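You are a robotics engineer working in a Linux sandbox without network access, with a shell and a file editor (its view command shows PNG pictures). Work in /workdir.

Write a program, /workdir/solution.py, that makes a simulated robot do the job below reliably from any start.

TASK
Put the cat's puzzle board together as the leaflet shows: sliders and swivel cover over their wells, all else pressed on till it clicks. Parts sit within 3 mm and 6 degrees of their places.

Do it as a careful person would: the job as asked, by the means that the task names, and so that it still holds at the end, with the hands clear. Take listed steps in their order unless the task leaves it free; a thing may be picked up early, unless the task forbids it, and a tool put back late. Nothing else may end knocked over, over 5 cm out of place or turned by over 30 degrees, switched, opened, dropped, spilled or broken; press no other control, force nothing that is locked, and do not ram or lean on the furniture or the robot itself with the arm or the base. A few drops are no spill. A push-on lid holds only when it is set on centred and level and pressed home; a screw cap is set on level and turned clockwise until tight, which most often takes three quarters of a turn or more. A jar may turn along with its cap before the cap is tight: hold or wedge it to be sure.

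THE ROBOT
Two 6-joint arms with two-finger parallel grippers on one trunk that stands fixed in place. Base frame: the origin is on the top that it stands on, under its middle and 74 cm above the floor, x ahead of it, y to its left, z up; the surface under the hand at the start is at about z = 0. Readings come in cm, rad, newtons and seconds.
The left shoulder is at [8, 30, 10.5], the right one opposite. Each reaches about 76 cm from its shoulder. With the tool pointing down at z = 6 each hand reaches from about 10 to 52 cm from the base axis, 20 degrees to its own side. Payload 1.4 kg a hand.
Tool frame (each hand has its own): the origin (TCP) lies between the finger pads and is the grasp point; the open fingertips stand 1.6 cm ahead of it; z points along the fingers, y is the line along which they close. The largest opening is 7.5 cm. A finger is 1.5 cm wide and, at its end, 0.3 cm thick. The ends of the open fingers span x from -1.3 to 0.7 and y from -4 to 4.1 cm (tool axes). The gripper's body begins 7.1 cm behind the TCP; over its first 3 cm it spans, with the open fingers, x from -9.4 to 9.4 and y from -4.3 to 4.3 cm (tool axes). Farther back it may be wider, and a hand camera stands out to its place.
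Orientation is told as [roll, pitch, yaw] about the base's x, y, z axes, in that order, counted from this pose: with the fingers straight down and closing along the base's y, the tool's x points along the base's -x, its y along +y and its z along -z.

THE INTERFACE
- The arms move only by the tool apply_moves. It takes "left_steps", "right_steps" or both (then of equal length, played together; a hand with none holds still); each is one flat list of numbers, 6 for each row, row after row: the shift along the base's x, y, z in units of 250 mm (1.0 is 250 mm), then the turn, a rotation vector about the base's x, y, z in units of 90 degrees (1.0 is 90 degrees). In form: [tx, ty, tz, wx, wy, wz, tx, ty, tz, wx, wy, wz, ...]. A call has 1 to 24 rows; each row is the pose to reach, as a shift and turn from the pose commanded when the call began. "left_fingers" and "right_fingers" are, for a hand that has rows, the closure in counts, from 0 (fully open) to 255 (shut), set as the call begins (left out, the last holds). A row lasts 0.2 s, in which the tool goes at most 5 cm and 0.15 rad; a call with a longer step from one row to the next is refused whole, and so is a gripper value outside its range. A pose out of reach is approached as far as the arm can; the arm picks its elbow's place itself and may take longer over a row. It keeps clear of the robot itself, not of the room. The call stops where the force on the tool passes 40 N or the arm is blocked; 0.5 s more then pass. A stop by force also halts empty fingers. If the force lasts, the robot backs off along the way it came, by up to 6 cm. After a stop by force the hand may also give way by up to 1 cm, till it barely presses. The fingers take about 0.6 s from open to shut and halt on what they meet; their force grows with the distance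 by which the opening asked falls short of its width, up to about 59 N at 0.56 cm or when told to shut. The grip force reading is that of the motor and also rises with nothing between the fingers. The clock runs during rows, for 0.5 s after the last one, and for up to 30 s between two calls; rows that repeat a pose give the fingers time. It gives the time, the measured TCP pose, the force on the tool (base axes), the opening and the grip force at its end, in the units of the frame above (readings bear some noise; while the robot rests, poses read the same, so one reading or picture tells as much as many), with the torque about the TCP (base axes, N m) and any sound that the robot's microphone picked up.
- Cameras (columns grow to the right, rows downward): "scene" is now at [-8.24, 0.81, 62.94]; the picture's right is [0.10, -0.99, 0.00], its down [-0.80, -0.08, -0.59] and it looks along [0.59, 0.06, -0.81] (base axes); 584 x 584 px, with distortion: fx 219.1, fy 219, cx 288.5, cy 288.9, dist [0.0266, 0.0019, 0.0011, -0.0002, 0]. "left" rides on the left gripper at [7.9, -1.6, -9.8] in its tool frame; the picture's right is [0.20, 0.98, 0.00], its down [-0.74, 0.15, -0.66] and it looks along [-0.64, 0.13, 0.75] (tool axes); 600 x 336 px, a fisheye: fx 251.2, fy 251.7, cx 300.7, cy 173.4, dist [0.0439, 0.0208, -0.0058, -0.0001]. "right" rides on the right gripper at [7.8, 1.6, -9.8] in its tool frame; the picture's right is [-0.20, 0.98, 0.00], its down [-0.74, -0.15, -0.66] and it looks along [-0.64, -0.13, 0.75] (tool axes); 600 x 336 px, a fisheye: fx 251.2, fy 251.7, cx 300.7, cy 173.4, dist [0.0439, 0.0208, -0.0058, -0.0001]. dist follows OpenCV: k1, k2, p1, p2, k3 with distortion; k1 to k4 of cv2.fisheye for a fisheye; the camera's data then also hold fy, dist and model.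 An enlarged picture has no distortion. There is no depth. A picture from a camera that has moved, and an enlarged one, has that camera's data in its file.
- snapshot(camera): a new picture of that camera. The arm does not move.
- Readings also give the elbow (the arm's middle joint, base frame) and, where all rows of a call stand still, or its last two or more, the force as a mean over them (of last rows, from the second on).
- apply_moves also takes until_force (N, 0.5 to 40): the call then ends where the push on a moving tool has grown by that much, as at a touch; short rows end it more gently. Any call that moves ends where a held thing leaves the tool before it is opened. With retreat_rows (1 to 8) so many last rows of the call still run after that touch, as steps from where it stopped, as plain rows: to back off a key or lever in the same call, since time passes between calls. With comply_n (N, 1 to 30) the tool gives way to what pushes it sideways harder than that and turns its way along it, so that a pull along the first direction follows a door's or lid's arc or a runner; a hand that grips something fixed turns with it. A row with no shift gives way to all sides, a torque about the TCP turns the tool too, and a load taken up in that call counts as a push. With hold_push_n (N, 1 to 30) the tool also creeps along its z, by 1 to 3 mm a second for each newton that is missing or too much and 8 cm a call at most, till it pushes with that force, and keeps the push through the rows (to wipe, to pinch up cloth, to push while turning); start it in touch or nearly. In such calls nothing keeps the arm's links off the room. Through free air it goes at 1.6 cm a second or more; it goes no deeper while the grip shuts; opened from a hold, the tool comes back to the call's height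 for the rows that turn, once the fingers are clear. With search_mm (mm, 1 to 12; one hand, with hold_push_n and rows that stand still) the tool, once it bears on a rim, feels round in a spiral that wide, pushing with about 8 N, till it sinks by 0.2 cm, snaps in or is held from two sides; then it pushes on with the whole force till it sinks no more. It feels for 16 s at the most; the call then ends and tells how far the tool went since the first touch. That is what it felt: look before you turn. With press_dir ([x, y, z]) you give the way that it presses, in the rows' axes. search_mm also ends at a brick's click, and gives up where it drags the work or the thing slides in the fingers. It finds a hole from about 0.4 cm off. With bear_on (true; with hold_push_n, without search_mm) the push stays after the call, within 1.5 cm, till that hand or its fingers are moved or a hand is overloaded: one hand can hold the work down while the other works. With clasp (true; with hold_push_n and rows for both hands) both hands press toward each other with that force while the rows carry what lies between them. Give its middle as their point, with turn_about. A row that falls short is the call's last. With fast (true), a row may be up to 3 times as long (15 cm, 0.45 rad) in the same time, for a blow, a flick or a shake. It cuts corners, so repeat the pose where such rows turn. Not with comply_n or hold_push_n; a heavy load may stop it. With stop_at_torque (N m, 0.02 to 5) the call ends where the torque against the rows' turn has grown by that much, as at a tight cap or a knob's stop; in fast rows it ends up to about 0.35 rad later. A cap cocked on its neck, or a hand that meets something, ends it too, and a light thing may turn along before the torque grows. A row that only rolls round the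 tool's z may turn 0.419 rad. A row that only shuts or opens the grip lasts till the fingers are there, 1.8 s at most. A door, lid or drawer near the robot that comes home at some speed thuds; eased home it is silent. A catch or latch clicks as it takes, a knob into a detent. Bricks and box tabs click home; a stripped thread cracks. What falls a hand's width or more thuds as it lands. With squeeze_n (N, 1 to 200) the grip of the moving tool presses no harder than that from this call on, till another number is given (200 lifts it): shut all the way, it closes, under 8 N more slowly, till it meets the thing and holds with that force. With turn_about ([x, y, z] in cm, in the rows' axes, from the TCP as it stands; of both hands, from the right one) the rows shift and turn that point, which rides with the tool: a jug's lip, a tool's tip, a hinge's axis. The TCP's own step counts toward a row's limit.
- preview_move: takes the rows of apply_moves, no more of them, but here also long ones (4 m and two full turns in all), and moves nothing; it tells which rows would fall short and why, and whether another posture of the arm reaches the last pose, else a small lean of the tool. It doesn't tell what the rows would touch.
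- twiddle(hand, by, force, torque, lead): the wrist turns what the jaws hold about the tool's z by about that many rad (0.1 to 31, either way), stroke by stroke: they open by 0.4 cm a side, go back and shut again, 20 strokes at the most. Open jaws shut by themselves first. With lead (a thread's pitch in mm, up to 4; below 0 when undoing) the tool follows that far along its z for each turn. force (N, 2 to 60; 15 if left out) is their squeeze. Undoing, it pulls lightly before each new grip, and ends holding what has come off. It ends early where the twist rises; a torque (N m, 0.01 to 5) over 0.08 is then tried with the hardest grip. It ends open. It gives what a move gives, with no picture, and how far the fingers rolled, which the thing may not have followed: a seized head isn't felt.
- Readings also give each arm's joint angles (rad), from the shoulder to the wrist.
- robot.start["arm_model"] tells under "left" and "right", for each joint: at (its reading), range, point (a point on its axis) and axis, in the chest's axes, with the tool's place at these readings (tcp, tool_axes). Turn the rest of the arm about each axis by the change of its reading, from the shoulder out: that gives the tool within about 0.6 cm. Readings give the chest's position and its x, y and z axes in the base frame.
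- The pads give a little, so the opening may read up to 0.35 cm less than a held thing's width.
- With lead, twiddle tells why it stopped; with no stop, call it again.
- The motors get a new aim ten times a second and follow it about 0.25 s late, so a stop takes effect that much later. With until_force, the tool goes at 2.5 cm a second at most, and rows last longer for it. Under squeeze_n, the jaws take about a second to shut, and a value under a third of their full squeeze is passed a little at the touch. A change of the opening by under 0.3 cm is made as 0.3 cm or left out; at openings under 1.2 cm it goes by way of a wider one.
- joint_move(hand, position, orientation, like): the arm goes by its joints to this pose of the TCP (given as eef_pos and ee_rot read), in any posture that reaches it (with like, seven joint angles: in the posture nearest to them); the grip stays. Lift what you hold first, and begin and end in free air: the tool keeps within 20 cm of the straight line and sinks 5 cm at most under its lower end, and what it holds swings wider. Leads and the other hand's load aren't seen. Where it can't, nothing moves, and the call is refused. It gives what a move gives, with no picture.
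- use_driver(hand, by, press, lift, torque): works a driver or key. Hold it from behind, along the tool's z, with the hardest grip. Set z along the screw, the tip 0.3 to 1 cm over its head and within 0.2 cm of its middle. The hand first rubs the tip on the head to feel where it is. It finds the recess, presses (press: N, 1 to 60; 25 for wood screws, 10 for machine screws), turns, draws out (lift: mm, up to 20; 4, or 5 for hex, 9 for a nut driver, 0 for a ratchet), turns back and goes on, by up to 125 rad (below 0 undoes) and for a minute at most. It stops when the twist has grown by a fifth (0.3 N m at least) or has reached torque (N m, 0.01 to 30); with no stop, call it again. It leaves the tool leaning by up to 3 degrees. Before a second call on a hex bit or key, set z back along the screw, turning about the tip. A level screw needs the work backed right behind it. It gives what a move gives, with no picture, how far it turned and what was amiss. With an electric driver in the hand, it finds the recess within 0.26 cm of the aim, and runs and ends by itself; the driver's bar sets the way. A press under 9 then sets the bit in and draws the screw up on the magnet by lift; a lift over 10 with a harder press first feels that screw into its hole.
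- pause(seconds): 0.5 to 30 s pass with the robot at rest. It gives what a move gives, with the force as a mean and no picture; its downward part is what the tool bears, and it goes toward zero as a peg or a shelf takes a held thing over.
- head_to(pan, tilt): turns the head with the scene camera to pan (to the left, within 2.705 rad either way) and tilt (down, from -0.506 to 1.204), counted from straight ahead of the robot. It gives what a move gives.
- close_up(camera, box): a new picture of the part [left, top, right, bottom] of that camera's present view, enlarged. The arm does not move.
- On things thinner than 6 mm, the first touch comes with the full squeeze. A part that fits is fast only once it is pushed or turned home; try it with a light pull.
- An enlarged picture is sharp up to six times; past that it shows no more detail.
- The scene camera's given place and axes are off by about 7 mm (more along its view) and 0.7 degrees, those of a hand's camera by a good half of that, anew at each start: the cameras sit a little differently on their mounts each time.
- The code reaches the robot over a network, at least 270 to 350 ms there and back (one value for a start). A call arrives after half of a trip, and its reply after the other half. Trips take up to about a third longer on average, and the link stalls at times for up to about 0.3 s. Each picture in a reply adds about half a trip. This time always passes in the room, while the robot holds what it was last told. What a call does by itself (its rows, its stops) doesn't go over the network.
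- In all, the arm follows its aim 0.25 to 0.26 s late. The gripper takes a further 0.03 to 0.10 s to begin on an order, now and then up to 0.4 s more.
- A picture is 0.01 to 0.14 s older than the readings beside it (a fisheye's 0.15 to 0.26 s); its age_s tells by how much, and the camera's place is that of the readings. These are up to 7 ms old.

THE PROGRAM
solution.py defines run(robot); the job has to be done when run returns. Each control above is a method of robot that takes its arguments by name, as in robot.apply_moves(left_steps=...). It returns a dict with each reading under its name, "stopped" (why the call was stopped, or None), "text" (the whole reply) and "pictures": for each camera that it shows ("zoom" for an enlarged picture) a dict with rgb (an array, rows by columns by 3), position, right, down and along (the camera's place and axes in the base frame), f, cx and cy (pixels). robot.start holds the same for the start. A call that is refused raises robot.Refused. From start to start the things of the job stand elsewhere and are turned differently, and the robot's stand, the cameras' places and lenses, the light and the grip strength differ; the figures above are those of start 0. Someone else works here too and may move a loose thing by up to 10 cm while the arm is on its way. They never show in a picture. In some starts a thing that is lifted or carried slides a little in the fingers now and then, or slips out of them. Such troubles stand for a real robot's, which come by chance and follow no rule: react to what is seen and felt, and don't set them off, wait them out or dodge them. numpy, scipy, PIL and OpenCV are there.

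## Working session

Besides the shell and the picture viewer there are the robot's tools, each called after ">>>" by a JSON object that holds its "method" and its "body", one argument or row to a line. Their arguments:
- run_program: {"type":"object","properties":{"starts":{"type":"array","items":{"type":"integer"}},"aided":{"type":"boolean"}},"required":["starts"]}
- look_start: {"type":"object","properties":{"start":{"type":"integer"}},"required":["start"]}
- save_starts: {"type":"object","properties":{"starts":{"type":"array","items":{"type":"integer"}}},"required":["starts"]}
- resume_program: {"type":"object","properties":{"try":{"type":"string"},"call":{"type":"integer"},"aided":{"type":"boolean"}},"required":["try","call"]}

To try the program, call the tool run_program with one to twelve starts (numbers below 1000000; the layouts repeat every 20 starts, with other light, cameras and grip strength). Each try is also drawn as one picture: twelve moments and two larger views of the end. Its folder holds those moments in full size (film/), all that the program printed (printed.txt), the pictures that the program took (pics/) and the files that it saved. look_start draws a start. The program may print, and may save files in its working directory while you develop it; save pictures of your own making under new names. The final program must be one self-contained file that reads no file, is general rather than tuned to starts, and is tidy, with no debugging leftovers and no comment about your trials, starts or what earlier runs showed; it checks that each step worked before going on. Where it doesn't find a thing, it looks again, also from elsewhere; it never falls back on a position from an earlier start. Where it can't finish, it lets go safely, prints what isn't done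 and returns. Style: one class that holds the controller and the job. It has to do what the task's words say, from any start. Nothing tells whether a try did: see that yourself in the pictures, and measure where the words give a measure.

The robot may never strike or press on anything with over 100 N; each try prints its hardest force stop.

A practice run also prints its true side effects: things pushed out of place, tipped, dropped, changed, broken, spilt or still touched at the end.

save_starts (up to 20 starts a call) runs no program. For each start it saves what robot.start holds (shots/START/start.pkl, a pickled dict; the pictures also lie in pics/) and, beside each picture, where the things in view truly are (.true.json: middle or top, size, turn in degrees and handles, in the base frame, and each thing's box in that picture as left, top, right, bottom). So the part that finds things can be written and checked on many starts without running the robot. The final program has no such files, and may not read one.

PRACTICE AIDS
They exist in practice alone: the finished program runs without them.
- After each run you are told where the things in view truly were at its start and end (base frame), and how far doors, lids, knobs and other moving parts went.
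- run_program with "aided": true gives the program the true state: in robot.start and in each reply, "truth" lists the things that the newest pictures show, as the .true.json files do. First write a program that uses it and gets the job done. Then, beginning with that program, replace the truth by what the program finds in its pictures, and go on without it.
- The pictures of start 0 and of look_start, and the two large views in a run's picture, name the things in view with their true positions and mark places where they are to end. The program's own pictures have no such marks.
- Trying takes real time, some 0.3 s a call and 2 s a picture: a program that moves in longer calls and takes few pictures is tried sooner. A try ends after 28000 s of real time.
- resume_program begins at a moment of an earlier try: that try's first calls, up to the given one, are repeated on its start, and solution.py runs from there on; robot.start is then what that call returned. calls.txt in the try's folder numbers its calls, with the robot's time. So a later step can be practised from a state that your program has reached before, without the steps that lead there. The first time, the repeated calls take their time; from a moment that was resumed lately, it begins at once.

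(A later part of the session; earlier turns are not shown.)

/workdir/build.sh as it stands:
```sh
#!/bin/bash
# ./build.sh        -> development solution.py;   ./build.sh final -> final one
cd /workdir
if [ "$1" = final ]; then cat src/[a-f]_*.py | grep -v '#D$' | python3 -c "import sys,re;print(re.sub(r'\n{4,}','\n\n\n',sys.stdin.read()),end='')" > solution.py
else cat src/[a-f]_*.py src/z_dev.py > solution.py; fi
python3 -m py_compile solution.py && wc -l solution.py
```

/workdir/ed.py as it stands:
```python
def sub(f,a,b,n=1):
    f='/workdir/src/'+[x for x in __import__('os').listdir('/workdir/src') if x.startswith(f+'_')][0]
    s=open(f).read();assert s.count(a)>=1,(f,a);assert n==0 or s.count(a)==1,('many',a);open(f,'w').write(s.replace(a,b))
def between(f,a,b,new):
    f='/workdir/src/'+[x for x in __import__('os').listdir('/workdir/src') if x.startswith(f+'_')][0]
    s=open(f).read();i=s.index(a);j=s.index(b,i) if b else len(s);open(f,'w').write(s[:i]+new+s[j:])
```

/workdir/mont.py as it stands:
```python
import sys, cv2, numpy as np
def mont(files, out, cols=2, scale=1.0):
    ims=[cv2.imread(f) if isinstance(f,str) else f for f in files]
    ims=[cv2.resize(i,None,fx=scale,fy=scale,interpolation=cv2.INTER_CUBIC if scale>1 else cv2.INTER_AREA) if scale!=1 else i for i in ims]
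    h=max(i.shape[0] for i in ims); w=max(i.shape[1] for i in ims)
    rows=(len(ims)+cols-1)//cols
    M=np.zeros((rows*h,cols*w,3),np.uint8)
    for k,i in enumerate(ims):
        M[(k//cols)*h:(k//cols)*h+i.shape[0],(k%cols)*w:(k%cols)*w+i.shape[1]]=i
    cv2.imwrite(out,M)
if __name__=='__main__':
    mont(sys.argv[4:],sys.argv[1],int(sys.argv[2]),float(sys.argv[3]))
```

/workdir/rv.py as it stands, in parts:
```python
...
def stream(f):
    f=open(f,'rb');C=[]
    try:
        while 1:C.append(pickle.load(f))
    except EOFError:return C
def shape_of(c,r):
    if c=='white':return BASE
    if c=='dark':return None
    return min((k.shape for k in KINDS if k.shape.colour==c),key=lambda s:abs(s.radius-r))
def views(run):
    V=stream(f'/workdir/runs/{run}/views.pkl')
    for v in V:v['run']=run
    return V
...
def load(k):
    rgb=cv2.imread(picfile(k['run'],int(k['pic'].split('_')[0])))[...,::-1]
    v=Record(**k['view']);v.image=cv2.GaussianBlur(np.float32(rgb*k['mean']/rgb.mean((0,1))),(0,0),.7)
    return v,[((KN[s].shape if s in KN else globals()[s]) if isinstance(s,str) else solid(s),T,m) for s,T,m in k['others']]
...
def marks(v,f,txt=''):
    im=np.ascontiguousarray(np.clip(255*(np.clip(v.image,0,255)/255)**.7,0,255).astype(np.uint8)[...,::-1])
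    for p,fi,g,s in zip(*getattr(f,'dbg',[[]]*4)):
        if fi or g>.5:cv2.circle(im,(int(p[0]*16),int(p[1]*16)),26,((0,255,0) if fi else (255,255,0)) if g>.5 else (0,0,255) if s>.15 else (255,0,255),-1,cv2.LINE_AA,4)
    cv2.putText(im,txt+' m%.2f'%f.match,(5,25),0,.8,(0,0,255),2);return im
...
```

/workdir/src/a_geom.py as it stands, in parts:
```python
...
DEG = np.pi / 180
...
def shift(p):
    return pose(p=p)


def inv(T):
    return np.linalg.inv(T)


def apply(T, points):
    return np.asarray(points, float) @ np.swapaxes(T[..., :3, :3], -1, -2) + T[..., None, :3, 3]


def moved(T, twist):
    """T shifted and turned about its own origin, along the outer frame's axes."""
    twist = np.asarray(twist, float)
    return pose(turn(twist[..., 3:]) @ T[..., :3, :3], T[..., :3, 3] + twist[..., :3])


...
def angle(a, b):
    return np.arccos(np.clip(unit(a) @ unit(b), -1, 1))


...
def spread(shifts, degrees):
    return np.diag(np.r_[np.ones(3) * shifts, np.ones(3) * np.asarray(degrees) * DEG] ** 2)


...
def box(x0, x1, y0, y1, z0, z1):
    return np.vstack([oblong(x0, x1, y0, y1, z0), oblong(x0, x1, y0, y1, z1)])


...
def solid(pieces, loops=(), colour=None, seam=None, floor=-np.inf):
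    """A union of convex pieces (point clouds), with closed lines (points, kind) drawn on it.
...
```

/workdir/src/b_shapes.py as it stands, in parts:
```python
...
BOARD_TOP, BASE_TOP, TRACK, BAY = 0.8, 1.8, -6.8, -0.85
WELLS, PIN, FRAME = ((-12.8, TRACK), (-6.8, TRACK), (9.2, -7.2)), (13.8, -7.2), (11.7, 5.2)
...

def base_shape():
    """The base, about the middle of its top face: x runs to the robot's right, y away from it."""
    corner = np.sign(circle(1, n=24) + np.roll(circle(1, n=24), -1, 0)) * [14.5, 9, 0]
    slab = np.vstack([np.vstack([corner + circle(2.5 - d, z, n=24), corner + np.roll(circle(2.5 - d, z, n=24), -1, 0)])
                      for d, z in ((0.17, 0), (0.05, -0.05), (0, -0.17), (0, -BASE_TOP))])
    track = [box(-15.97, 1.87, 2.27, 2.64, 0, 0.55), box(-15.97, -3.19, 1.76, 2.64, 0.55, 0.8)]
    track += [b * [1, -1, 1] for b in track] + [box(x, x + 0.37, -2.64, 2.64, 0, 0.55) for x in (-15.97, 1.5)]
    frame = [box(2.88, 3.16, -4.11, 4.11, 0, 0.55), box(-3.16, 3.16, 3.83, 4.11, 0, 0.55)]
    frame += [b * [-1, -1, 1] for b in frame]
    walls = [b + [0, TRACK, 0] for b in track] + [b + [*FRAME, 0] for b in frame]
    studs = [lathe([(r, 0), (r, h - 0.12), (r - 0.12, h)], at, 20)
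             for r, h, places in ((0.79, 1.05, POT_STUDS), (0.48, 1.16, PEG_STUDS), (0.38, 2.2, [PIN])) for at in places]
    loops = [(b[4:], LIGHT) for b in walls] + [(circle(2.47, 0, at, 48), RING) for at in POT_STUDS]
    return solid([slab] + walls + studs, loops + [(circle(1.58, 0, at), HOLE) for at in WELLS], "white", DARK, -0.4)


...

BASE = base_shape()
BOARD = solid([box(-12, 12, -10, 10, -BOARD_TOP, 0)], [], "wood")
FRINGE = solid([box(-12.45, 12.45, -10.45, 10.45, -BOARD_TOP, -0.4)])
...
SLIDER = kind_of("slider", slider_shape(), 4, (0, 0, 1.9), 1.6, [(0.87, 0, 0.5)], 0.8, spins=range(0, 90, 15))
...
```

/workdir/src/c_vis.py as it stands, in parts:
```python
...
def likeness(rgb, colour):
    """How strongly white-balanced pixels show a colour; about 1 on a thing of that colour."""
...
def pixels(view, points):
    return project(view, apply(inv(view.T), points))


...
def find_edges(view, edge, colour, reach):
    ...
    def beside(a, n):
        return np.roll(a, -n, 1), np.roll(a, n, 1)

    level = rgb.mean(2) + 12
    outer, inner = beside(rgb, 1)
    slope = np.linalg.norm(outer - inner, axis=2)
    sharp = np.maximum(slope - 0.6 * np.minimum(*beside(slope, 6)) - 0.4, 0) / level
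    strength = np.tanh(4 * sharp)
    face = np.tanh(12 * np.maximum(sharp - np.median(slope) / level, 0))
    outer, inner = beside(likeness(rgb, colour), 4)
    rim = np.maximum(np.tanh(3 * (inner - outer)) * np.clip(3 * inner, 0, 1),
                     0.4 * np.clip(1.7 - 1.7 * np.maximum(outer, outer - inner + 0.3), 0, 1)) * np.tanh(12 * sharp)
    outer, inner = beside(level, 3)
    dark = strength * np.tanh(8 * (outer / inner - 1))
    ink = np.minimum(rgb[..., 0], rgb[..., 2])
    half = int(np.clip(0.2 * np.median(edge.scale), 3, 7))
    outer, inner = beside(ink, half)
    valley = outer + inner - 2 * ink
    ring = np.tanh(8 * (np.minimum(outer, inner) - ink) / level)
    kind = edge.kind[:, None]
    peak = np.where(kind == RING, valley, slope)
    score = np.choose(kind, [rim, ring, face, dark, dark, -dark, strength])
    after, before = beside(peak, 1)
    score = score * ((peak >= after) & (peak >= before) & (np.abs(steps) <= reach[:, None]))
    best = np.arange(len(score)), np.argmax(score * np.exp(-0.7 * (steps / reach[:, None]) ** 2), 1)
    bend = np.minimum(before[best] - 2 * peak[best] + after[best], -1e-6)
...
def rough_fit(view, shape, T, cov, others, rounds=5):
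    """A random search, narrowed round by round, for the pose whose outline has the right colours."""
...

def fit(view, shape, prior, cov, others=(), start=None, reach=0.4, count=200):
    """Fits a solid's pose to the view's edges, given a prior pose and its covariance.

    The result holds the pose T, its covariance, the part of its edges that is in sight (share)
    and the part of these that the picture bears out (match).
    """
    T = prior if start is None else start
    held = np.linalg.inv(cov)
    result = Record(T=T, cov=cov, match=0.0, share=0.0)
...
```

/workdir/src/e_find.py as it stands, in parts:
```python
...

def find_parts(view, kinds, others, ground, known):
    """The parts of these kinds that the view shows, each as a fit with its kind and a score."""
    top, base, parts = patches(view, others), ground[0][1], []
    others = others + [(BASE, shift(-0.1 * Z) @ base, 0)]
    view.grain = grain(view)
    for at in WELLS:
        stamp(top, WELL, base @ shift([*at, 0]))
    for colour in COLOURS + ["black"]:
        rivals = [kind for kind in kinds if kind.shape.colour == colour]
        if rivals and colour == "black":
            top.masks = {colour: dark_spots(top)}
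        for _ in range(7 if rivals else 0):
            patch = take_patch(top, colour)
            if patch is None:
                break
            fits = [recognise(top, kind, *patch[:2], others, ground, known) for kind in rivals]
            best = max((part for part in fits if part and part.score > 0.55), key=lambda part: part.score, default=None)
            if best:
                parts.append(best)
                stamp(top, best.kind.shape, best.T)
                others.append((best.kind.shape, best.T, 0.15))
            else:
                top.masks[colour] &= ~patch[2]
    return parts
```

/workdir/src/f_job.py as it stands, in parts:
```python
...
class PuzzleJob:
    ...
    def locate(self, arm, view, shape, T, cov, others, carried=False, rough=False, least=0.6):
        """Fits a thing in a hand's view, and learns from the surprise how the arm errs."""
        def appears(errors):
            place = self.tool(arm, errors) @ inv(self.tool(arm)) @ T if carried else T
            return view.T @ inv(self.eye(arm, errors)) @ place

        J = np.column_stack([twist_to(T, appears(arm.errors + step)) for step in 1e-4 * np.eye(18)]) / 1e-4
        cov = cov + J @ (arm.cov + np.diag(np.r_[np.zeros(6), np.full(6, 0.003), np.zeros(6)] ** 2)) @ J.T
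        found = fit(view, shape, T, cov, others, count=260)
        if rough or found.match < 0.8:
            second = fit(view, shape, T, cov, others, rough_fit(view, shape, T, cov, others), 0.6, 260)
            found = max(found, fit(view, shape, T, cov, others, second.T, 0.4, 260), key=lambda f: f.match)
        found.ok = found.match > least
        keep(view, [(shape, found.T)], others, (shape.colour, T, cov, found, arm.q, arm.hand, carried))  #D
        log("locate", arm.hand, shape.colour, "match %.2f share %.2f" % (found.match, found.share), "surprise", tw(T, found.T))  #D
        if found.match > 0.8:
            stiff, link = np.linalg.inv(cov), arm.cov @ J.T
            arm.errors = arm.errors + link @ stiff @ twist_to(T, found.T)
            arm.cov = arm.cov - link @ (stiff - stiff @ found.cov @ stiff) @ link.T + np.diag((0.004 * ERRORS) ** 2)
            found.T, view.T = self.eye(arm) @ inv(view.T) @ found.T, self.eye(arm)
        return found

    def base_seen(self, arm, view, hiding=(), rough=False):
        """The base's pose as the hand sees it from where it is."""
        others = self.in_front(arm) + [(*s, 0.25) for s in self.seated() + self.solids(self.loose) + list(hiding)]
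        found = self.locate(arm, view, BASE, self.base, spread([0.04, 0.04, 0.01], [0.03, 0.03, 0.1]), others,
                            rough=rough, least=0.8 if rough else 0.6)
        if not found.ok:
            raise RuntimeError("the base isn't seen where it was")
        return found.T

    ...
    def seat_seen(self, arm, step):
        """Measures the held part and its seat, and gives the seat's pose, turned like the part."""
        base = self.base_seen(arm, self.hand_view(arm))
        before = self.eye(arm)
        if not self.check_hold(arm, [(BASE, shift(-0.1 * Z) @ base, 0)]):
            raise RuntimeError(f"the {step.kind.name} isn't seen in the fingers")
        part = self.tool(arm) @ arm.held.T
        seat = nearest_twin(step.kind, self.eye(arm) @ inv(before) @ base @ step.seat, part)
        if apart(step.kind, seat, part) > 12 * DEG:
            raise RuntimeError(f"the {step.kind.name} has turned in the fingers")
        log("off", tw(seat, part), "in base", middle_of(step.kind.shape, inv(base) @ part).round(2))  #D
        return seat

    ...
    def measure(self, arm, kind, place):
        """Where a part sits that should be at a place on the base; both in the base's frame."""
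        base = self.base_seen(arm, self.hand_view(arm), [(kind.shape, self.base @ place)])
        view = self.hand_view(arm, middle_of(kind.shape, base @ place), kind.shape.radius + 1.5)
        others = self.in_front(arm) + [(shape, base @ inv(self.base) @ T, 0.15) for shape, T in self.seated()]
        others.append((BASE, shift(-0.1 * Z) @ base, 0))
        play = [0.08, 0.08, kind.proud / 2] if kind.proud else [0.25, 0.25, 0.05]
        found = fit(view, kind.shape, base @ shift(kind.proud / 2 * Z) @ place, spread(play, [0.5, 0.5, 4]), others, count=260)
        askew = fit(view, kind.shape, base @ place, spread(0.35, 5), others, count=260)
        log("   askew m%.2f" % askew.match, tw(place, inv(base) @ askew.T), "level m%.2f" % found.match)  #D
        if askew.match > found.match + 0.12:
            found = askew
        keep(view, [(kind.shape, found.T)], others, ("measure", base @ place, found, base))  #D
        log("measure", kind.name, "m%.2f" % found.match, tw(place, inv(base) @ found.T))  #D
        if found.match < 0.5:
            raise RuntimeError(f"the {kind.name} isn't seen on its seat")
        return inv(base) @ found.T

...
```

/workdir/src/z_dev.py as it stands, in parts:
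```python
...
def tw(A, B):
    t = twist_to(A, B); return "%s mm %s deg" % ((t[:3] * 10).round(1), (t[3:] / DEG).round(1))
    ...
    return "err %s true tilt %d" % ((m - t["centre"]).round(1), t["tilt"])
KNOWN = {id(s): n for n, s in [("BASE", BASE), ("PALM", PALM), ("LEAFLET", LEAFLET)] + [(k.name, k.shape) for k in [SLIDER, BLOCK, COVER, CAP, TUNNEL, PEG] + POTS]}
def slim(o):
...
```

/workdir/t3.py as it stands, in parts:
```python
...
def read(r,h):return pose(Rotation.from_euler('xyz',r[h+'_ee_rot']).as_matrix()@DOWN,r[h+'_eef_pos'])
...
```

```bash
cd /workdir; sed -n '/^def blocked/,/^def /p' src/a_geom.py | head -30; cat > m1.py <<'EOF'
from rv import *
track = [box(-15.97, 1.87, 2.27, 2.64, 0, 0.55), box(-15.97, -3.19, 1.76, 2.64, 0.55, 0.8)]
track += [b * [1, -1, 1] for b in track] + [box(x, x + 0.37, -2.64, 2.64, 0, 0.55) for x in (-15.97, 1.5)]
frame = [box(2.88, 3.16, -4.11, 4.11, 0, 0.55), box(-3.16, 3.16, 3.83, 4.11, 0, 0.55)]
frame += [b * [-1, -1, 1] for b in frame]
W=solid([b + [0, TRACK, 0] for b in track] + [b + [*FRAME, 0] for b in frame])
for run in sys.argv[1:]:
  for k in views(run):
    if k['more'][0]!='measure' or k['items'][0][0] not in('green','red','blue'):continue
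    v,o=load(k);_,P,f,base=k['more'];sh=shape_of(*k['items'][0][:2]);out=[]
    for up in (None,0.03,0.12):
        oo=o+([] if up is None else [(W,shift(up*Z)@base,0)])
        a=fit(v,sh,P,spread([0.25,0.25,0.05],[.5,.5,4]),oo,count=260);b=fit(v,sh,P,spread(.35,5),oo,count=260)
        out.append('%.2f/%.2f t%.1f'%(a.match,b.match,angle(b.T[:3,2],Z)/DEG))
    print(run[-2:],k['n'],sh.colour,' | '.join(out))
EOF
OMP_NUM_THREADS=1 python3 m1.py 016_start{0,1,6,9}
```

```text
def blocked(shape, eye, points, grow=0.0):
    """Which of the sight lines from the eye to the points pass through the solid."""
    rays = points - eye
    hit = np.zeros(len(points), bool)
    for span, planes in zip(shape.pieces, shape.planes):
        cloud = shape.points[span]
        centre = cloud.mean(0)
        reach = np.linalg.norm(cloud - centre, axis=1).max() + 2 * abs(grow)
        near = np.flatnonzero(~hit & (np.linalg.norm(np.cross(unit(rays), centre - eye), axis=1) < reach))
        rate = rays[near] @ planes[:, :3].T
        cross = (grow - planes[:, :3] @ eye - planes[:, 3]) / np.where(rate == 0, 1e-12, rate)
        enter = np.where(rate < 0, cross, 0).max(1, initial=0)
        hit[near] = enter < np.where(rate >= 0, cross, 1).min(1, initial=1)
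    return hit


def distance(shape, points, limit=3.0):
t0 42 green 1.00/1.00 t0.4 | 1.00/1.00 t0.4 | 0.98/1.00 t0.4
t0 62 green 0.99/0.98 t1.4 | 1.00/1.00 t1.5 | 1.00/1.00 t1.5
t0 94 green 0.77/0.98 t5.6 | 0.77/0.89 t4.7 | 0.78/0.99 t5.1
t0 108 green 0.77/0.88 t10.6 | 0.78/0.89 t10.6 | 0.76/0.89 t10.6
t0 120 green 0.98/0.98 t1.3 | 0.99/0.98 t1.3 | 1.00/0.98 t1.3
t0 152 red 0.89/0.99 t1.5 | 0.97/0.99 t1.1 | 0.95/0.99 t1.1
t0 259 blue 0.87/0.91 t2.5 | 0.87/0.92 t2.6 | 0.85/0.91 t2.5
t1 42 green 0.92/0.92 t3.8 | 0.79/0.91 t4.6 | 0.81/0.91 t4.6
t1 62 green 0.98/0.98 t0.9 | 0.98/1.00 t1.0 | 0.98/0.98 t1.1
t1 92 green 0.98/0.99 t1.5 | 1.00/0.93 t1.8 | 1.00/0.92 t1.6
t1 104 green 0.98/0.97 t2.3 | 0.98/0.99 t2.3 | 0.98/0.99 t2.3
t1 134 red 0.86/0.99 t0.5 | 1.00/0.99 t0.5 | 1.00/0.99 t0.5
t1 250 blue 0.77/0.92 t2.7 | 0.79/0.87 t2.8 | 0.79/0.90 t2.7
t6 128 green 0.94/0.95 t4.9 | 0.89/0.93 t5.1 | 0.90/0.97 t4.8
t6 149 green 0.99/0.99 t0.7 | 0.99/1.00 t0.5 | 0.99/0.99 t0.7
t6 158 green 0.98/0.97 t0.8 | 0.99/0.99 t0.8 | 0.99/0.99 t0.8
t6 187 green 0.99/0.93 t4.1 | 0.99/0.95 t3.8 | 0.97/0.95 t4.0
t6 199 green 0.97/0.95 t0.1 | 1.00/0.98 t0.2 | 1.00/0.98 t0.2
t6 208 green 0.95/0.92 t0.6 | 0.97/0.95 t0.6 | 0.97/0.95 t0.6
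t6 235 red 0.99/0.99 t0.4 | 1.00/1.00 t0.4 | 1.00/1.00 t0.4
t6 379 blue 0.86/0.86 t2.1 | 0.88/0.88 t1.2 | 0.87/0.86 t1.2
t9 42 green 0.80/0.99 t5.3 | 0.81/1.00 t1.7 | 0.81/1.00 t1.7
t9 63 green 0.99/1.00 t1.6 | 0.99/0.93 t0.5 | 1.00/1.00 t1.0
t9 75 green 0.99/0.96 t1.3 | 0.99/1.00 t1.3 | 0.99/1.00 t1.3
t9 104 green 0.95/0.95 t1.9 | 0.97/0.97 t1.1 | 0.97/0.97 t1.2
t9 116 green 1.00/1.00 t0.6 | 1.00/1.00 t0.6 | 1.00/1.00 t0.6
t9 145 red 0.99/1.00 t1.5 | 0.99/1.00 t1.6 | 0.99/1.00 t1.5
```

```bash
cd /workdir; cat > m2.py <<'EOF'
exec(open('m1.py').read().split('for run in')[0])
ims=[]
for run,n in (('016_start0',94),('016_start0',108),('016_start9',42),('016_start1',42)):
    k=[k for k in views(run) if k['n']==n and k['more'][0]=='measure'][0]
    v,o=load(k);_,P,f,base=k['more'];sh=shape_of(*k['items'][0][:2])
    oo=o+[(W,shift(.03*Z)@base,0)]
    a=fit(v,sh,P,spread([0.25,0.25,0.05],[.5,.5,4]),oo,count=260);print(tw(P,a.T))
    im=marks(v,a);c=pixels(v,apply(P,[[0,0,.5]]))[0].astype(int);ims.append(cv2.resize(im[max(c[1]-200,0):c[1]+200,max(c[0]-200,0):c[0]+200],(600,600)))
mont(ims,'v/a.png',2,.85)
EOF
OMP_NUM_THREADS=1 python3 m2.py
```

```text
[0.1 0.4 0.3] mm [ 0.2 -0.3 -0.2] deg
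[0.8 0.6 0.1] mm [-0.1 -0.1 -0.1] deg
[0.3 1.1 0.2] mm [ 0.1 -0.3 -0.1] deg
[ 0.6 -0.   0. ] mm [ 0.  -0.3 -0.1] deg
```

View /workdir/v/a.png

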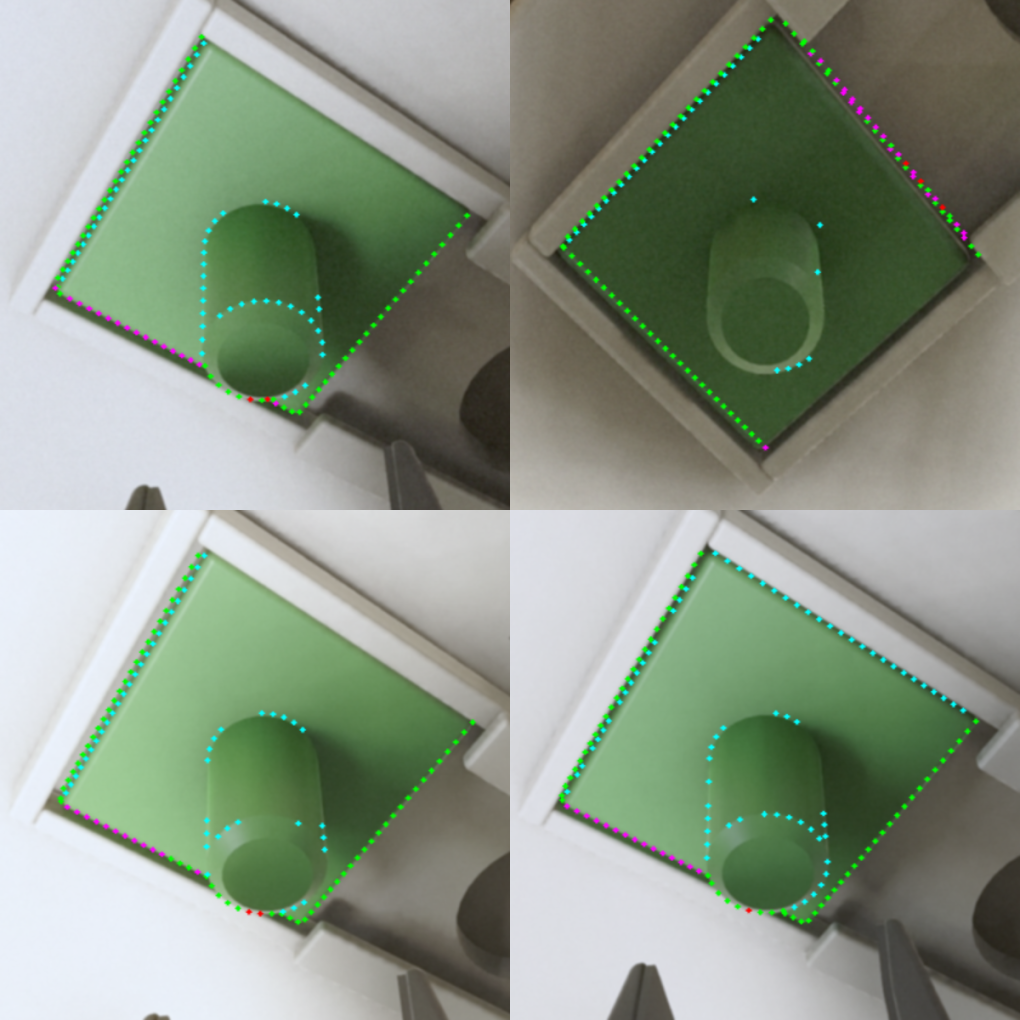

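```bash
cd /workdir; cat > /tmp/e.py <<'EOF'
from ed import *
sub('c','''    outer, inner = beside(likeness(rgb, colour), 4)
    rim = np.maximum(np.tanh(3 * (inner - outer)) * np.clip(3 * inner, 0, 1),
                     0.4 * np.clip(1.7 - 1.7 * np.maximum(outer, outer - inner + 0.3), 0, 1)) * np.tanh(12 * sharp)
    outer, inner = beside(level, 3)
    dark = strength * np.tanh(8 * (outer / inner - 1))
''','''    outer, inner = beside(level, 3)
    dark, shaded = strength * np.tanh(8 * (outer / inner - 1)), np.clip(5 * (inner / outer - 1.15), 0, 1)
    outer, inner = beside(likeness(rgb, colour), 4)
    rim = np.maximum(np.maximum(np.tanh(3 * (inner - outer)), 0.3 * shaded) * np.clip(3 * inner, 0, 1),
                     0.4 * np.clip(1.7 - 1.7 * np.maximum(outer, outer - inner + 0.3), 0, 1)) * np.tanh(12 * sharp)
''')
EOF
PYTHONPATH=. python3 /tmp/e.py; OMP_NUM_THREADS=1 python3 m1.py 016_start{0,1,6,9} | awk '$4 !~ /^(0.9[5-9]|1.00)/'; echo; ./lg 016_start6 1 60 | grep -v "^ " | cut -c1-150 | head -50
```

```text
t0 108 green 0.77/0.88 t10.6 | 0.78/0.89 t10.6 | 0.76/0.89 t10.6
t0 152 red 0.89/0.98 t1.8 | 0.97/0.99 t1.1 | 0.96/0.99 t1.1
t0 259 blue 0.88/0.91 t2.6 | 0.84/0.92 t2.5 | 0.85/0.92 t2.5
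t1 42 green 0.92/0.92 t3.8 | 0.91/0.91 t4.6 | 0.88/0.91 t4.6
t1 134 red 0.86/0.99 t0.5 | 1.00/1.00 t0.5 | 1.00/0.99 t0.5
t1 250 blue 0.81/0.93 t2.9 | 0.86/0.94 t2.6 | 0.85/0.91 t2.4
t6 128 green 0.94/0.95 t4.9 | 0.96/0.93 t5.1 | 0.96/0.97 t4.8
t6 379 blue 0.88/0.88 t1.3 | 0.86/0.86 t1.5 | 0.92/0.88 t1.6

[6|13] base match 0.99 None
[11|35] locate right dark match 1.00 share 0.33 surprise [-2.3 -0.7 -2. ] mm [-0.3 -0. -0. ] deg
[11|35] locate right dark match 1.00 share 0.27 surprise [-0.1 0. 0.1] mm [-0. 0. -0.] deg
[11|35] locate right white match 0.24 share 0.83 surprise [0.9 5.5 -5.4] mm [-3.3 1.5 -1.9] deg
[13|40] locate right dark match 1.00 share 0.27 surprise [-0. -0. 0.1] mm [0.1 -0. -0. ] deg
[13|40] locate right dark match 1.00 share 0.27 surprise [-0. 0. 0.] mm [0. -0. -0.] deg
[13|40] locate right white match 0.28 share 0.73 surprise [-0.6 31.5 -6.4] mm [-1.9 -2.5 -2.7] deg
[15|45] locate right dark match 1.00 share 0.27 surprise [0. 0. 0.1] mm [-0. 0. -0.] deg
[15|45] locate right dark match 1.00 share 0.27 surprise [0. 0. 0.1] mm [-0. 0. -0.] deg
[15|45] locate right white match 0.79 share 0.61 surprise [-0.4 -26.5 -5.1] mm [-3.3 1.5 -1.9] deg
[17|50] locate right dark match 1.00 share 0.27 surprise [-0. 0. 0.] mm [-0. 0. -0.] deg
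[17|50] locate right dark match 1.00 share 0.27 surprise [-0. 0. 0.] mm [-0. 0. -0.] deg
[17|50] locate right white match 0.70 share 0.86 surprise [0.8 -29.3 -9. ] mm [-3.5 1.7 -1.8] deg
[19|54] locate right dark match 0.94 share 0.27 surprise [0. 0. -0.1] mm [0. -0. 0.] deg
[19|54] locate right dark match 0.94 share 0.27 surprise [0. 0. -0.1] mm [0. -0. 0.] deg
[19|54] locate right white match 0.27 share 0.54 surprise [1.2 21.8 3.2] mm [2.9 -2.3 -3.8] deg
[21|58] locate right dark match 1.00 share 0.27 surprise [-0. 0. 0.] mm [0. 0. -0.] deg
[21|58] locate right dark match 1.00 share 0.27 surprise [-0. 0. 0.] mm [-0. 0. -0.] deg
[21|58] locate right white match 0.18 share 0.53 surprise [-11.1 32.5 21.7] mm [3.4 -2.7 3.8] deg
[21|58] errors right [0. -0. -0. -0. -0. -0. -0. -0. -0. -0. 0. -0. -0.4 0.8 0.2 -0.2 0.9 0.2]
[21|58] SETBACK the right hand doesn't find the base
[26|69] base match 1.00 [0.1 -0. 0. ] mm [0. 0. 0.] deg
[31|95] locate right dark match 1.00 share 0.27 surprise [-0. -0. -0.] mm [-0. 0. -0.] deg
[31|95] locate right dark match 1.00 share 0.27 surprise [-0. -0. 0.] mm [0. 0. -0.] deg
[31|95] locate right white match 0.25 share 0.83 surprise [-1. 6.3 -5.8] mm [-3.3 1.6 -1.5] deg
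[33|99] locate right dark match 0.97 share 0.27 surprise [0. 0. -0.] mm [0. -0. 0.] deg
[33|99] locate right dark match 0.97 share 0.27 surprise [0. 0. -0.] mm [0. -0. -0.] deg
[33|99] locate right white match 0.29 share 0.73 surprise [-1. 31.9 -6.4] mm [-1.8 -2.5 -2.6] deg
[35|105] locate right dark match 1.00 share 0.27 surprise [0. 0. 0.1] mm [-0. 0. -0.] deg
[35|105] locate right dark match 1.00 share 0.27 surprise [0. 0. 0.1] mm [-0. 0. -0.] deg
[35|105] locate right white match 0.79 share 0.61 surprise [-0.8 -26.4 -4.6] mm [-3.3 1.4 -1.7] deg
[37|109] locate right dark match 1.00 share 0.27 surprise [-0. 0. 0.] mm [-0. 0. -0.] deg
[37|109] locate right dark match 1.00 share 0.27 surprise [-0. 0. 0.] mm [-0. 0. -0.] deg
[37|109] locate right white match 0.70 share 0.86 surprise [0.3 -29. -9.1] mm [-3.5 1.7 -1.8] deg
[39|113] locate right dark match 0.97 share 0.27 surprise [0. -0. -0.] mm [0. -0. 0.] deg
[39|113] locate right dark match 0.94 share 0.27 surprise [0. -0. -0.] mm [-0. -0. 0.] deg
[39|113] locate right white match 0.25 share 0.55 surprise [1.1 21.4 3.3] mm [3.1 -2.3 -3.9] deg
[41|118] locate right dark match 1.00 share 0.27 surprise [-0. 0. 0.] mm [0. 0. -0.] deg
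[41|118] locate right dark match 1.00 share 0.27 surprise [-0. 0. -0.] mm [-0. 0. -0.] deg
[41|118] locate right white match 0.17 share 0.48 surprise [-23.2 23. 32.4] mm [1.2 -4.1 2.4] deg
[41|118] errors right [0. -0. -0. -0. -0. -0. -0. -0. -0. -0. 0. -0. -0.4 0.8 0.2 -0.2 1. 0.2]
[41|118] SETBACK the right hand doesn't find the base
[46|128] base match 1.00 [0. 0. 0.] mm [0. 0. 0.] deg
[51|156] locate right dark match 1.00 share 0.27 surprise [-0. 0. -0.] mm [0. 0. -0.] deg
[51|156] locate right dark match 1.00 share 0.27 surprise [-0. 0. -0.] mm [0. 0. -0.] deg
[51|156] locate right white match 0.23 share 0.84 surprise [0.2 5.4 -5.2] mm [-3.2 1.6 -1.7] deg
[53|160] locate right dark match 0.97 share 0.27 surprise [0. 0. -0.] mm [0. -0. 0.] deg
[53|160] locate right dark match 0.97 share 0.27 surprise [0. -0. -0.] mm [0. -0. 0.] deg
[53|160] locate right white match 0.34 share 0.73 surprise [0.6 34.7 -7.6] mm [-2.5 -1.1 -2.4] deg
[55|166] locate right dark match 1.00 share 0.27 surprise [0. 0. 0.1] mm [-0. 0. -0.] deg
```

```bash
cd /workdir; ./lg 016_start6 60 125 | grep "white\|errors" | cut -c1-150 | tail -12; python3 rv.py 2 1 016_start6:11,13,15,17
```

```text
[81|239] errors right [0. 0. -0. -0. -0. -0. -0. 0. -0. -0. 0. -0. -0.5 0.8 0.2 -0.2 1.1 0.1]
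[91|277] locate right white match 0.42 share 0.83 surprise [2.7 -16.3 -21.6] mm [-0.5 3.1 -0.3] deg
[93|282] locate right white match 0.31 share 0.73 surprise [-1. 31.7 -7. ] mm [-1.9 -2.3 -2.6] deg
[95|288] locate right white match 0.79 share 0.60 surprise [-0. -27. -4.7] mm [-3.3 1.4 -1.8] deg
[97|292] locate right white match 0.71 share 0.86 surprise [0.5 -29.3 -8.7] mm [-3.5 1.7 -1.8] deg
[99|295] locate right white match 0.87 share 0.56 surprise [0.9 -28.8 1.2] mm [-3.6 1. -1.5] deg
[101|300] locate right white match 0.95 share 0.57 surprise [1.8 0.5 -3.3] mm [-0.1 0.2 -0.1] deg
[101|300] errors right [-0.6 0.3 -0.8 -0.6 -0.2 0.2 0.4 -0. -0.8 -1.7 1.3 0.4 -0.5 0.8 0.2 -0.2 1.1 0.1]
[114|330] locate right white match 0.97 share 0.78 surprise [-0.3 1.2 -0.1] mm [0.1 -0.1 0.1] deg
[117|334] locate right white match 0.97 share 0.77 surprise [-0.4 1.6 -0. ] mm [0.1 -0.1 0.1] deg
[120|336] locate right white match 0.95 share 0.74 surprise [-0. 1.3 -0. ] mm [0.1 -0.1 0.1] deg
[123|340] locate right white match 0.96 share 0.72 surprise [0. 1.1 -0.1] mm [0. -0. 0.] deg
```

View /workdir/v/a.png

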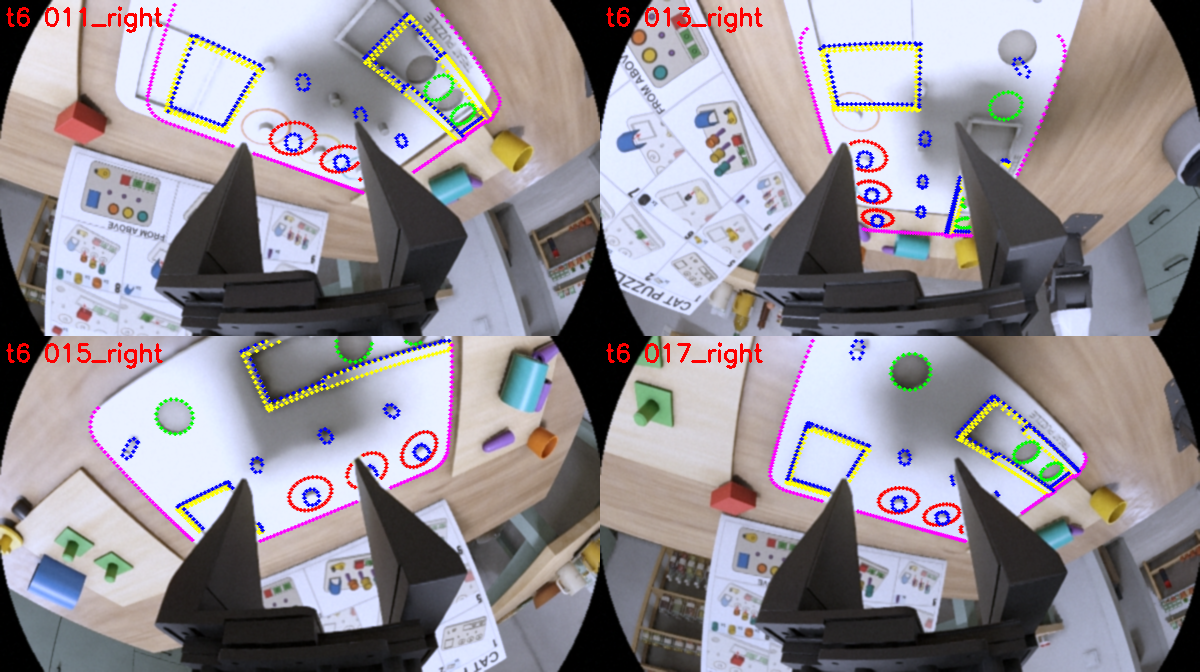

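```bash
cd /workdir; cat > m3.py <<'EOF'
from rv import *
for run,ns in (('016_start6',(11,13,15,17,19,21)),('016_start9',(52,)),('016_start0',(46,))):
  for k in views(run):
    if k['n'] not in ns or k['more'][0]!='white':continue
    v,o=load(k);_,T,cov,f=k['more'][:4];out=[];t=time.time()
    w,V=np.linalg.eigh(cov[:3,:3])
    # starts along the widest directions
    S=np.diag([1,1,1,20,20,20.]);w,V=np.linalg.eigh(S@cov@S);A=(np.linalg.inv(S)@V*np.sqrt(w)).T[::-1]
    for d in [0*A[0]]+[s*1.5*a for a in A[:3] for s in (1,-1)]:
        s=rough_fit(v,BASE,moved(T,d),cov*.6,o);a=fit(v,BASE,T,cov,o,s,.6,260);a=fit(v,BASE,T,cov,o,a.T,.4,260);out.append('%.2f'%a.match)
    print(run,k['n'],out,'%.1fs'%(time.time()-t),np.sqrt(np.diag(cov))*[1,1,1,57,57,57])
EOF
OMP_NUM_THREADS=1 python3 m3.py
```

```text
016_start6 11 ['0.17', '0.40', '0.18', '0.89', '0.32', '0.23', '0.42'] 2.8s [1.58 1.49 1.51 2.14 2.15 2.22]
016_start6 13 ['0.38', '0.87', '0.44', '0.87', '0.45', '0.87', '0.44'] 2.8s [1.6  1.5  1.57 2.15 2.15 2.22]
016_start6 15 ['0.92', '0.92', '0.12', '0.92', '0.20', '0.92', '0.15'] 2.8s [1.59 1.49 1.55 2.14 2.16 2.21]
016_start6 17 ['0.84', '0.84', '0.17', '0.84', '0.29', '0.84', '0.34'] 2.8s [1.64 1.5  1.63 2.09 2.19 2.21]
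016_start6 19 ['0.25', '0.95', '0.27', '0.95', '0.46', '0.94', '0.46'] 2.8s [1.52 1.51 1.47 2.27 2.01 2.21]
016_start6 21 ['0.12', '0.90', '0.19', '0.90', '0.16', '0.18', '0.13'] 2.8s [1.64 1.45 1.5  2.   2.28 2.21]
016_start9 52 ['0.98', '0.98', '0.98', '0.98', '0.98', '0.98', '0.98'] 3.0s [1.52 1.45 1.37 1.94 2.34 2.22]
016_start0 46 ['1.00', '1.00', '1.00', '1.00', '1.00', '1.00', '1.00'] 3.0s [1.43 1.34 1.1  2.02 2.27 2.22]
```

```bash
cd /workdir; cat > /tmp/e.py <<'EOF'
from ed import *
sub('c','''def fit(view, shape, prior''','''def doubts(cov):
    """Likely errors of a pose: twists both ways along the four directions in which it is least sure."""
    lever = np.array([1, 1, 1, 20, 20, 20])
    sizes, axes = np.linalg.eigh(cov * np.outer(lever, lever))
    return [side * 1.5 * np.sqrt(sizes[k]) * axes[:, k] / lever for k in (5, 4, 3, 2) for side in (1, -1)]


def fit(view, shape, prior''')
sub('f','''        if rough or found.match < 0.8:
            second = fit(view, shape, T, cov, others, rough_fit(view, shape, T, cov, others), 0.6, 260)
            found = max(found, fit(view, shape, T, cov, others, second.T, 0.4, 260), key=lambda f: f.match)
''','''        for k, doubt in enumerate([np.zeros(6)] + (doubts(cov) if rough else [])):
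            if found.match < 0.8 or rough and k == 0:
                second = fit(view, shape, T, cov, others, rough_fit(view, shape, moved(T, doubt), cov, others), 0.6, 260)
                found = max(found, fit(view, shape, T, cov, others, second.T, 0.4, 260), key=lambda f: f.match)
''')
sub('f','''        if found.match > 0.8:
            stiff''','''        if found.match > (0.7 if shape is BASE else 0.8):
            stiff''')
sub('f','least=0.8 if rough else 0.6','least=0.7 if rough else 0.6')
# walls as occluders
sub('b','''def base_shape():
    """The base, about the middle of its top face: x runs to the robot's right, y away from it."""
    corner''','''def base_walls():
    """The track with its lips, and the tunnel's frame."""
    track = [box(-15.97, 1.87, 2.27, 2.64, 0, 0.55), box(-15.97, -3.19, 1.76, 2.64, 0.55, 0.8)]
    track += [b * [1, -1, 1] for b in track] + [box(x, x + 0.37, -2.64, 2.64, 0, 0.55) for x in (-15.97, 1.5)]
    frame = [box(2.88, 3.16, -4.11, 4.11, 0, 0.55), box(-3.16, 3.16, 3.83, 4.11, 0, 0.55)]
    frame += [b * [-1, -1, 1] for b in frame]
    return [b + [0, TRACK, 0] for b in track] + [b + [*FRAME, 0] for b in frame]


def base_shape():
    """The base, about the middle of its top face: x runs to the robot's right, y away from it."""
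    walls = base_walls()
    corner''')
between('b','''    track = [box(-15.97, 1.87, 2.27, 2.64, 0, 0.55), box(-15.97, -3.19, 1.76, 2.64, 0.55, 0.8)]
    track += [b * [1, -1, 1] for b in track] + [box(x, x + 0.37, -2.64, 2.64, 0, 0.55) for x in (-15.97, 1.5)]
    frame = [box(2.88, 3.16, -4.11, 4.11, 0, 0.55), box(-3.16, 3.16, 3.83, 4.11, 0, 0.55)]
    frame += [b * [-1, -1, 1] for b in frame]
    walls = ''','    studs = ','')
sub('b','BASE = base_shape()\n','BASE, WALLS = base_shape(), solid(base_walls())\n')
sub('e','''def find_parts(view''','''def masking(base):
    """What of the base, at this pose, hides the edges of parts that stand on it."""
    return [(BASE, shift(-0.1 * Z) @ base, 0), (WALLS, shift(0.03 * Z) @ base, 0)]


def find_parts(view''')
sub('e','others + [(BASE, shift(-0.1 * Z) @ base, 0)]','others + masking(base)')
sub('f','[(BASE, shift(-0.1 * Z) @ base, 0)]','masking(base)',0)
sub('f','others.append((BASE, shift(-0.1 * Z) @ base, 0))','others += masking(base)')
sub('f','''        if askew.match > found.match + 0.12:
''','''        if askew.match > found.match + 0.14 and not (kind is SLIDER and place[0, 3] < BAY - 1):
''')
sub('z','[("BASE", BASE),','[("BASE", BASE), ("WALLS", WALLS),')
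EOF
PYTHONPATH=. python3 /tmp/e.py; ./build.sh; ./lg 016_start1 543 568 | cut -c1-170 | head -40;  python3 rv.py 4 .5 016_start1:549,551,553,567
```

```text
1843 solution.py
[543|1088] said: stopped in row 6 (left hand): the held thing left the tool; the commanded pose is now the measured one
[543|1088] DONE peg
 peg [14.2 33.9 0.8] tilt 92 m0.72 sh1.00 sc0.83 ld0.31 [0.93, 1.05, 1.15] err [-0.1 -0.1 -0.2] true tilt 94
 peg [14.2 33.9 1.2] tilt 93 m0.96 sh1.00 sc0.87 ld0.37 [1.1, 0.99, 1.05] err [-0.1 0. 0.2] true tilt 94
[549|1104] sag -0.36 [14.16 33.92 1.25] err [-0.1 0. 0.2] true tilt 94
[549|1104] plan peg direct inf best 12.6 0 pick 1.1 (4.1 0.0) lean 22 (array([28., 44., 2.]), (-0.1))
[551|1111] locate left purple match 0.99 share 1.00 surprise [0.5 -1.5 1.3] mm [0.2 -0.1 0.4] deg
[552|1114] at grasp [2.1 -0.3 31.6] mm [1.7 -2.2 -12.2] deg None [1.3, 1.5, 1.5]
[553|1114] SETBACK the fingers are held up above the peg
[557|1120] base match 1.00 [0. 0. -0.1] mm [-0. 0. 0.] deg
[559|1120] scan
 peg [14.4 33.6 1.3] tilt 83 m0.92 sh0.76 sc0.85 ld0.17 [1.08] err [0.1 -0.3 0.3] true tilt 94
[559|1120] scan
 peg [14.2 33.9 1.3] tilt 93 m0.94 sh1.00 sc0.91 ld0.41 [1.1, 1.09] err [-0.1 -0. 0.3] true tilt 94
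 peg [14.2 33.9 1.3] tilt 93 m0.90 sh1.00 sc0.91 ld0.40 [1.1, 1.11, 1.09] err [-0.1 -0. 0.3] true tilt 94
[563|1131] sag -0.45 [14.18 33.87 1.34] err [-0.1 -0. 0.3] true tilt 94
[563|1131] plan peg direct inf best 15.9 0 pick 1.4 (7.1 0.0) lean 23 (array([28., 44., 2.]), (-0.1))
[565|1138] locate left purple match 0.94 share 1.00 surprise [-0. -0.5 0.9] mm [-0.1 1.1 0.4] deg
[566|1141] at grasp [2.4 -1.8 27.2] mm [-3.9 -0.9 -6.9] deg None [-0.9, 1.4, 0.9]
[567|1141] SETBACK the fingers are held up above the peg
```

View /workdir/v/a.png

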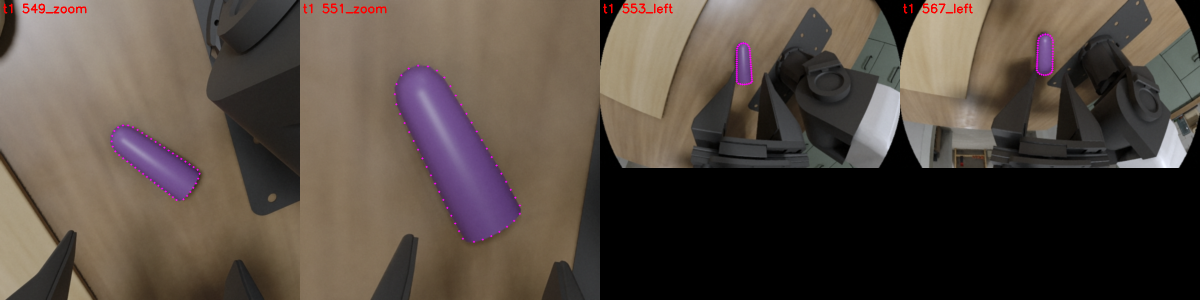

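```bash
cd /workdir; cat > /tmp/q.py <<'EOF'
from rv import *
C=stream('runs/016_start1/calls.pkl')
for n in (550,552,566):
    name,kw,r=C[n-1];print(n,name,{k:(np.round(v[-6:],3) if 'steps' in k else v) for k,v in kw.items()});print(r['text'][:900].replace('\n',' | '))
print([k for k in r])
EOF
PYTHONPATH=. python3 /tmp/q.py; cat src/d_arm.py; ./lg 016_start1 525 543 | cut -c1-150
```

```text
# ---------------------------------------------------------------- arms

def build_of(start, hand):
    """An arm's measures. Its joints are counted as: turn, three bends, side tilt, roll."""
    model = start["arm_model"][hand]
    used = [k for k, axis in enumerate(model["axis"]) if any(axis)]
    at, limits, axes = (np.array(model[key])[used] for key in ("at", "range", "axis"))
    points = np.array(model["point"])[used] + start["chest position"]
    upper, fore = np.diff(points[1:4], axis=0)
    along = np.linalg.lstsq(np.c_[axes[4], -axes[5]], points[5] - points[4], rcond=None)[0]
    wrist = points[4] + along[0] * axes[4]
    side = -np.sign(axes[0, 2])
    limits = (limits - np.array([0, 0, 0, 0, np.pi / 2, 0])[:, None]) * np.array([-side, 1, 1, 1, side, side])[:, None]
    limits = np.sort(limits, 1)
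    limits[0, int(side < 0)] = -1.45 * side  # Turned farther inward, the wrist would meet the trunk.
    return Record(foot=points[0] * [1, 1, 0], limits=limits, side=side,
                  shoulder=(np.linalg.norm((points[1] - points[0])[:2]), points[1, 2]),
                  upper=np.linalg.norm(upper), fore=np.linalg.norm(fore), drop=np.linalg.norm(wrist - points[3]),
                  crook=angle(upper, fore) - at[2],
                  tool=np.array(model["tool_axes"]) @ (np.add(model["tcp"], start["chest position"]) - wrist))


def skeleton(build, q):
    """The shoulder, the elbow, the forearm's end and the wrist."""
    bends = np.stack([q[..., 1], q[..., 1] + q[..., 2] + build.crook, q[..., 1:4].sum(-1)], -1)
    links = np.stack([np.sin(bends), 0 * bends, np.cos(bends)], -1) * [[build.upper], [build.fore], [build.drop]]
    flat = np.cumsum(np.insert(links, 0, [build.shoulder[0], 0, build.shoulder[1]], -2), -2)
    return build.foot + flat @ np.swapaxes(about(Z, q[..., 0]), -1, -2)


def forward(build, q):
    R = about(Z, q[..., 0]) @ about(Y, q[..., 1:4].sum(-1) - np.pi) @ about(X, q[..., 4]) @ about(Z, q[..., 5]) @ DOWN
    return pose(R, skeleton(build, q)[..., 3, :] + R @ build.tool)


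def inverse(build, T):
    """The joint angles for tool poses; out of reach, the elbow's angle falls under its range."""
    wrist = T[..., :3, 3] - T[..., :3, :3] @ build.tool - build.foot
    yaw = np.arctan2(wrist[..., 1], wrist[..., 0])
    R = about(Z, -yaw) @ T[..., :3, :3] @ DOWN
    pitch = np.arctan2(R[..., 0, 2], R[..., 2, 2])
    r = np.hypot(wrist[..., 0], wrist[..., 1]) + build.drop * np.sin(pitch) - build.shoulder[0]
    z = wrist[..., 2] + build.drop * np.cos(pitch) - build.shoulder[1]
    a, b = build.upper, build.fore
    bend = np.arccos(np.clip((r * r + z * z - a * a - b * b) / (2 * a * b), -1, 1))
    lean = np.arctan2(r, z) - np.arctan2(b * np.sin(bend), a + b * np.cos(bend))
    elbow = np.where(bend > 0, bend - build.crook, -1)
    return np.stack([yaw, lean, elbow, np.pi + pitch - lean - elbow, np.arcsin(np.clip(-R[..., 1, 2], -1, 1)),
                     np.arctan2(R[..., 1, 0], R[..., 1, 1])], -1)


def flawed(build, errors, q):
    """The tool's true pose, given the errors of the arm's foot (6) and of its joints' zeros (6)."""
    return footing(build, errors) @ forward(build, q + errors[6:12])


def footing(build, errors):
    return moved(shift(build.foot), errors[:6]) @ shift(-build.foot)


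def links(build, q):
    """Rough solids (shape, pose, margin) round an arm, for what it hides."""
    joints = np.vstack([build.foot, skeleton(build, q)])
    return [(solid([lathe([(4.3, -3), (4.3, np.linalg.norm(b - a) + 3)], n=8)]), pose(swing(Z, b - a), a), 0.5)
            for a, b in zip(joints, joints[1:])]
[525|1060] hold m0.95 [-0.1 -0. 0.1] mm [0.1 -0. 0. ] deg
[525|1060] off [0.4 0. 14.5] mm [0.1 0.2 -0. ] deg in base [-2. 0.45 4.05]
[526|1063] lowered [0.1 0.6 4.6] mm [-0.1 -0.1 0.2] deg [2.4, -2.7, 16.0]
[527|1063] locate left white match 0.92 share 0.20 surprise [-0.4 0.1 -0.9] mm [0. 0.1 0. ] deg
[528|1063] hold m0.87 [0. 0. 0.] mm [-0.1 0. 0. ] deg
[528|1063] off [-0.2 0.3 5.8] mm [-0.2 -0.1 0. ] deg in base [-2.04 0.38 3.16]
[529|1067] pushed [-1.7 1.6 2.4] mm [-0.2 -0.2 0. ] deg [0.7, 0.4, 25.2]
[533|1071] locate left white match 0.97 share 0.22 surprise [0.2 -0. 0.7] mm [-0.1 -0.1 0.1] deg
[534|1071] askew m0.89 [-0.5 -0.3 5.8] mm [1.4 -1.1 -0.1] deg level m0.88
[534|1071] measure peg m0.88 [-0.3 -0. 4.7] mm [0. -0.1 0.5] deg
[534|1071] approach [0. 1.36]
[536|1074] locate left white match 1.00 share 0.22 surprise [-0.4 -0.6 0.3] mm [-0.1 0. -0.2] deg
[538|1077] locate left white match 1.00 share 0.22 surprise [-0.3 -0.6 0.2] mm [-0.1 0. -0.1] deg
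[540|1082] press [-1.5 1.9 -2.3] mm [0.3 -0. -0.2] deg [0.8, 0.4, 15.8] 0.94
[541|1084] press [-2.5 3.3 -3.7] mm [0.4 0. -0. ] deg [1.8, -1.7, 23.6] 0.94
[542|1085] said: heard: snap
[542|1085] press [-3.4 3.9 -7. ] mm [0.4 0.1 -0. ] deg [2.3, -2.0, 27.6] 0.94
[543|1088] said: stopped in row 6 (left hand): the held thing left the tool; the commanded pose is now the measured one
[543|1088] DONE pegTraceback (most recent call last):
  File "/tmp/q.py", line 1, in <module>
    from rv import *
  File "/workdir/rv.py", line 3, in <module>
    for f in sorted(glob.glob('/workdir/src/[a-f]_*.py')):exec(open(f).read())
                                                          ~~~~^^^^^^^^^^^^^^^^
  File "<string>", line 10, in <module>
ModuleNotFoundError: No module named 'cv2'
```

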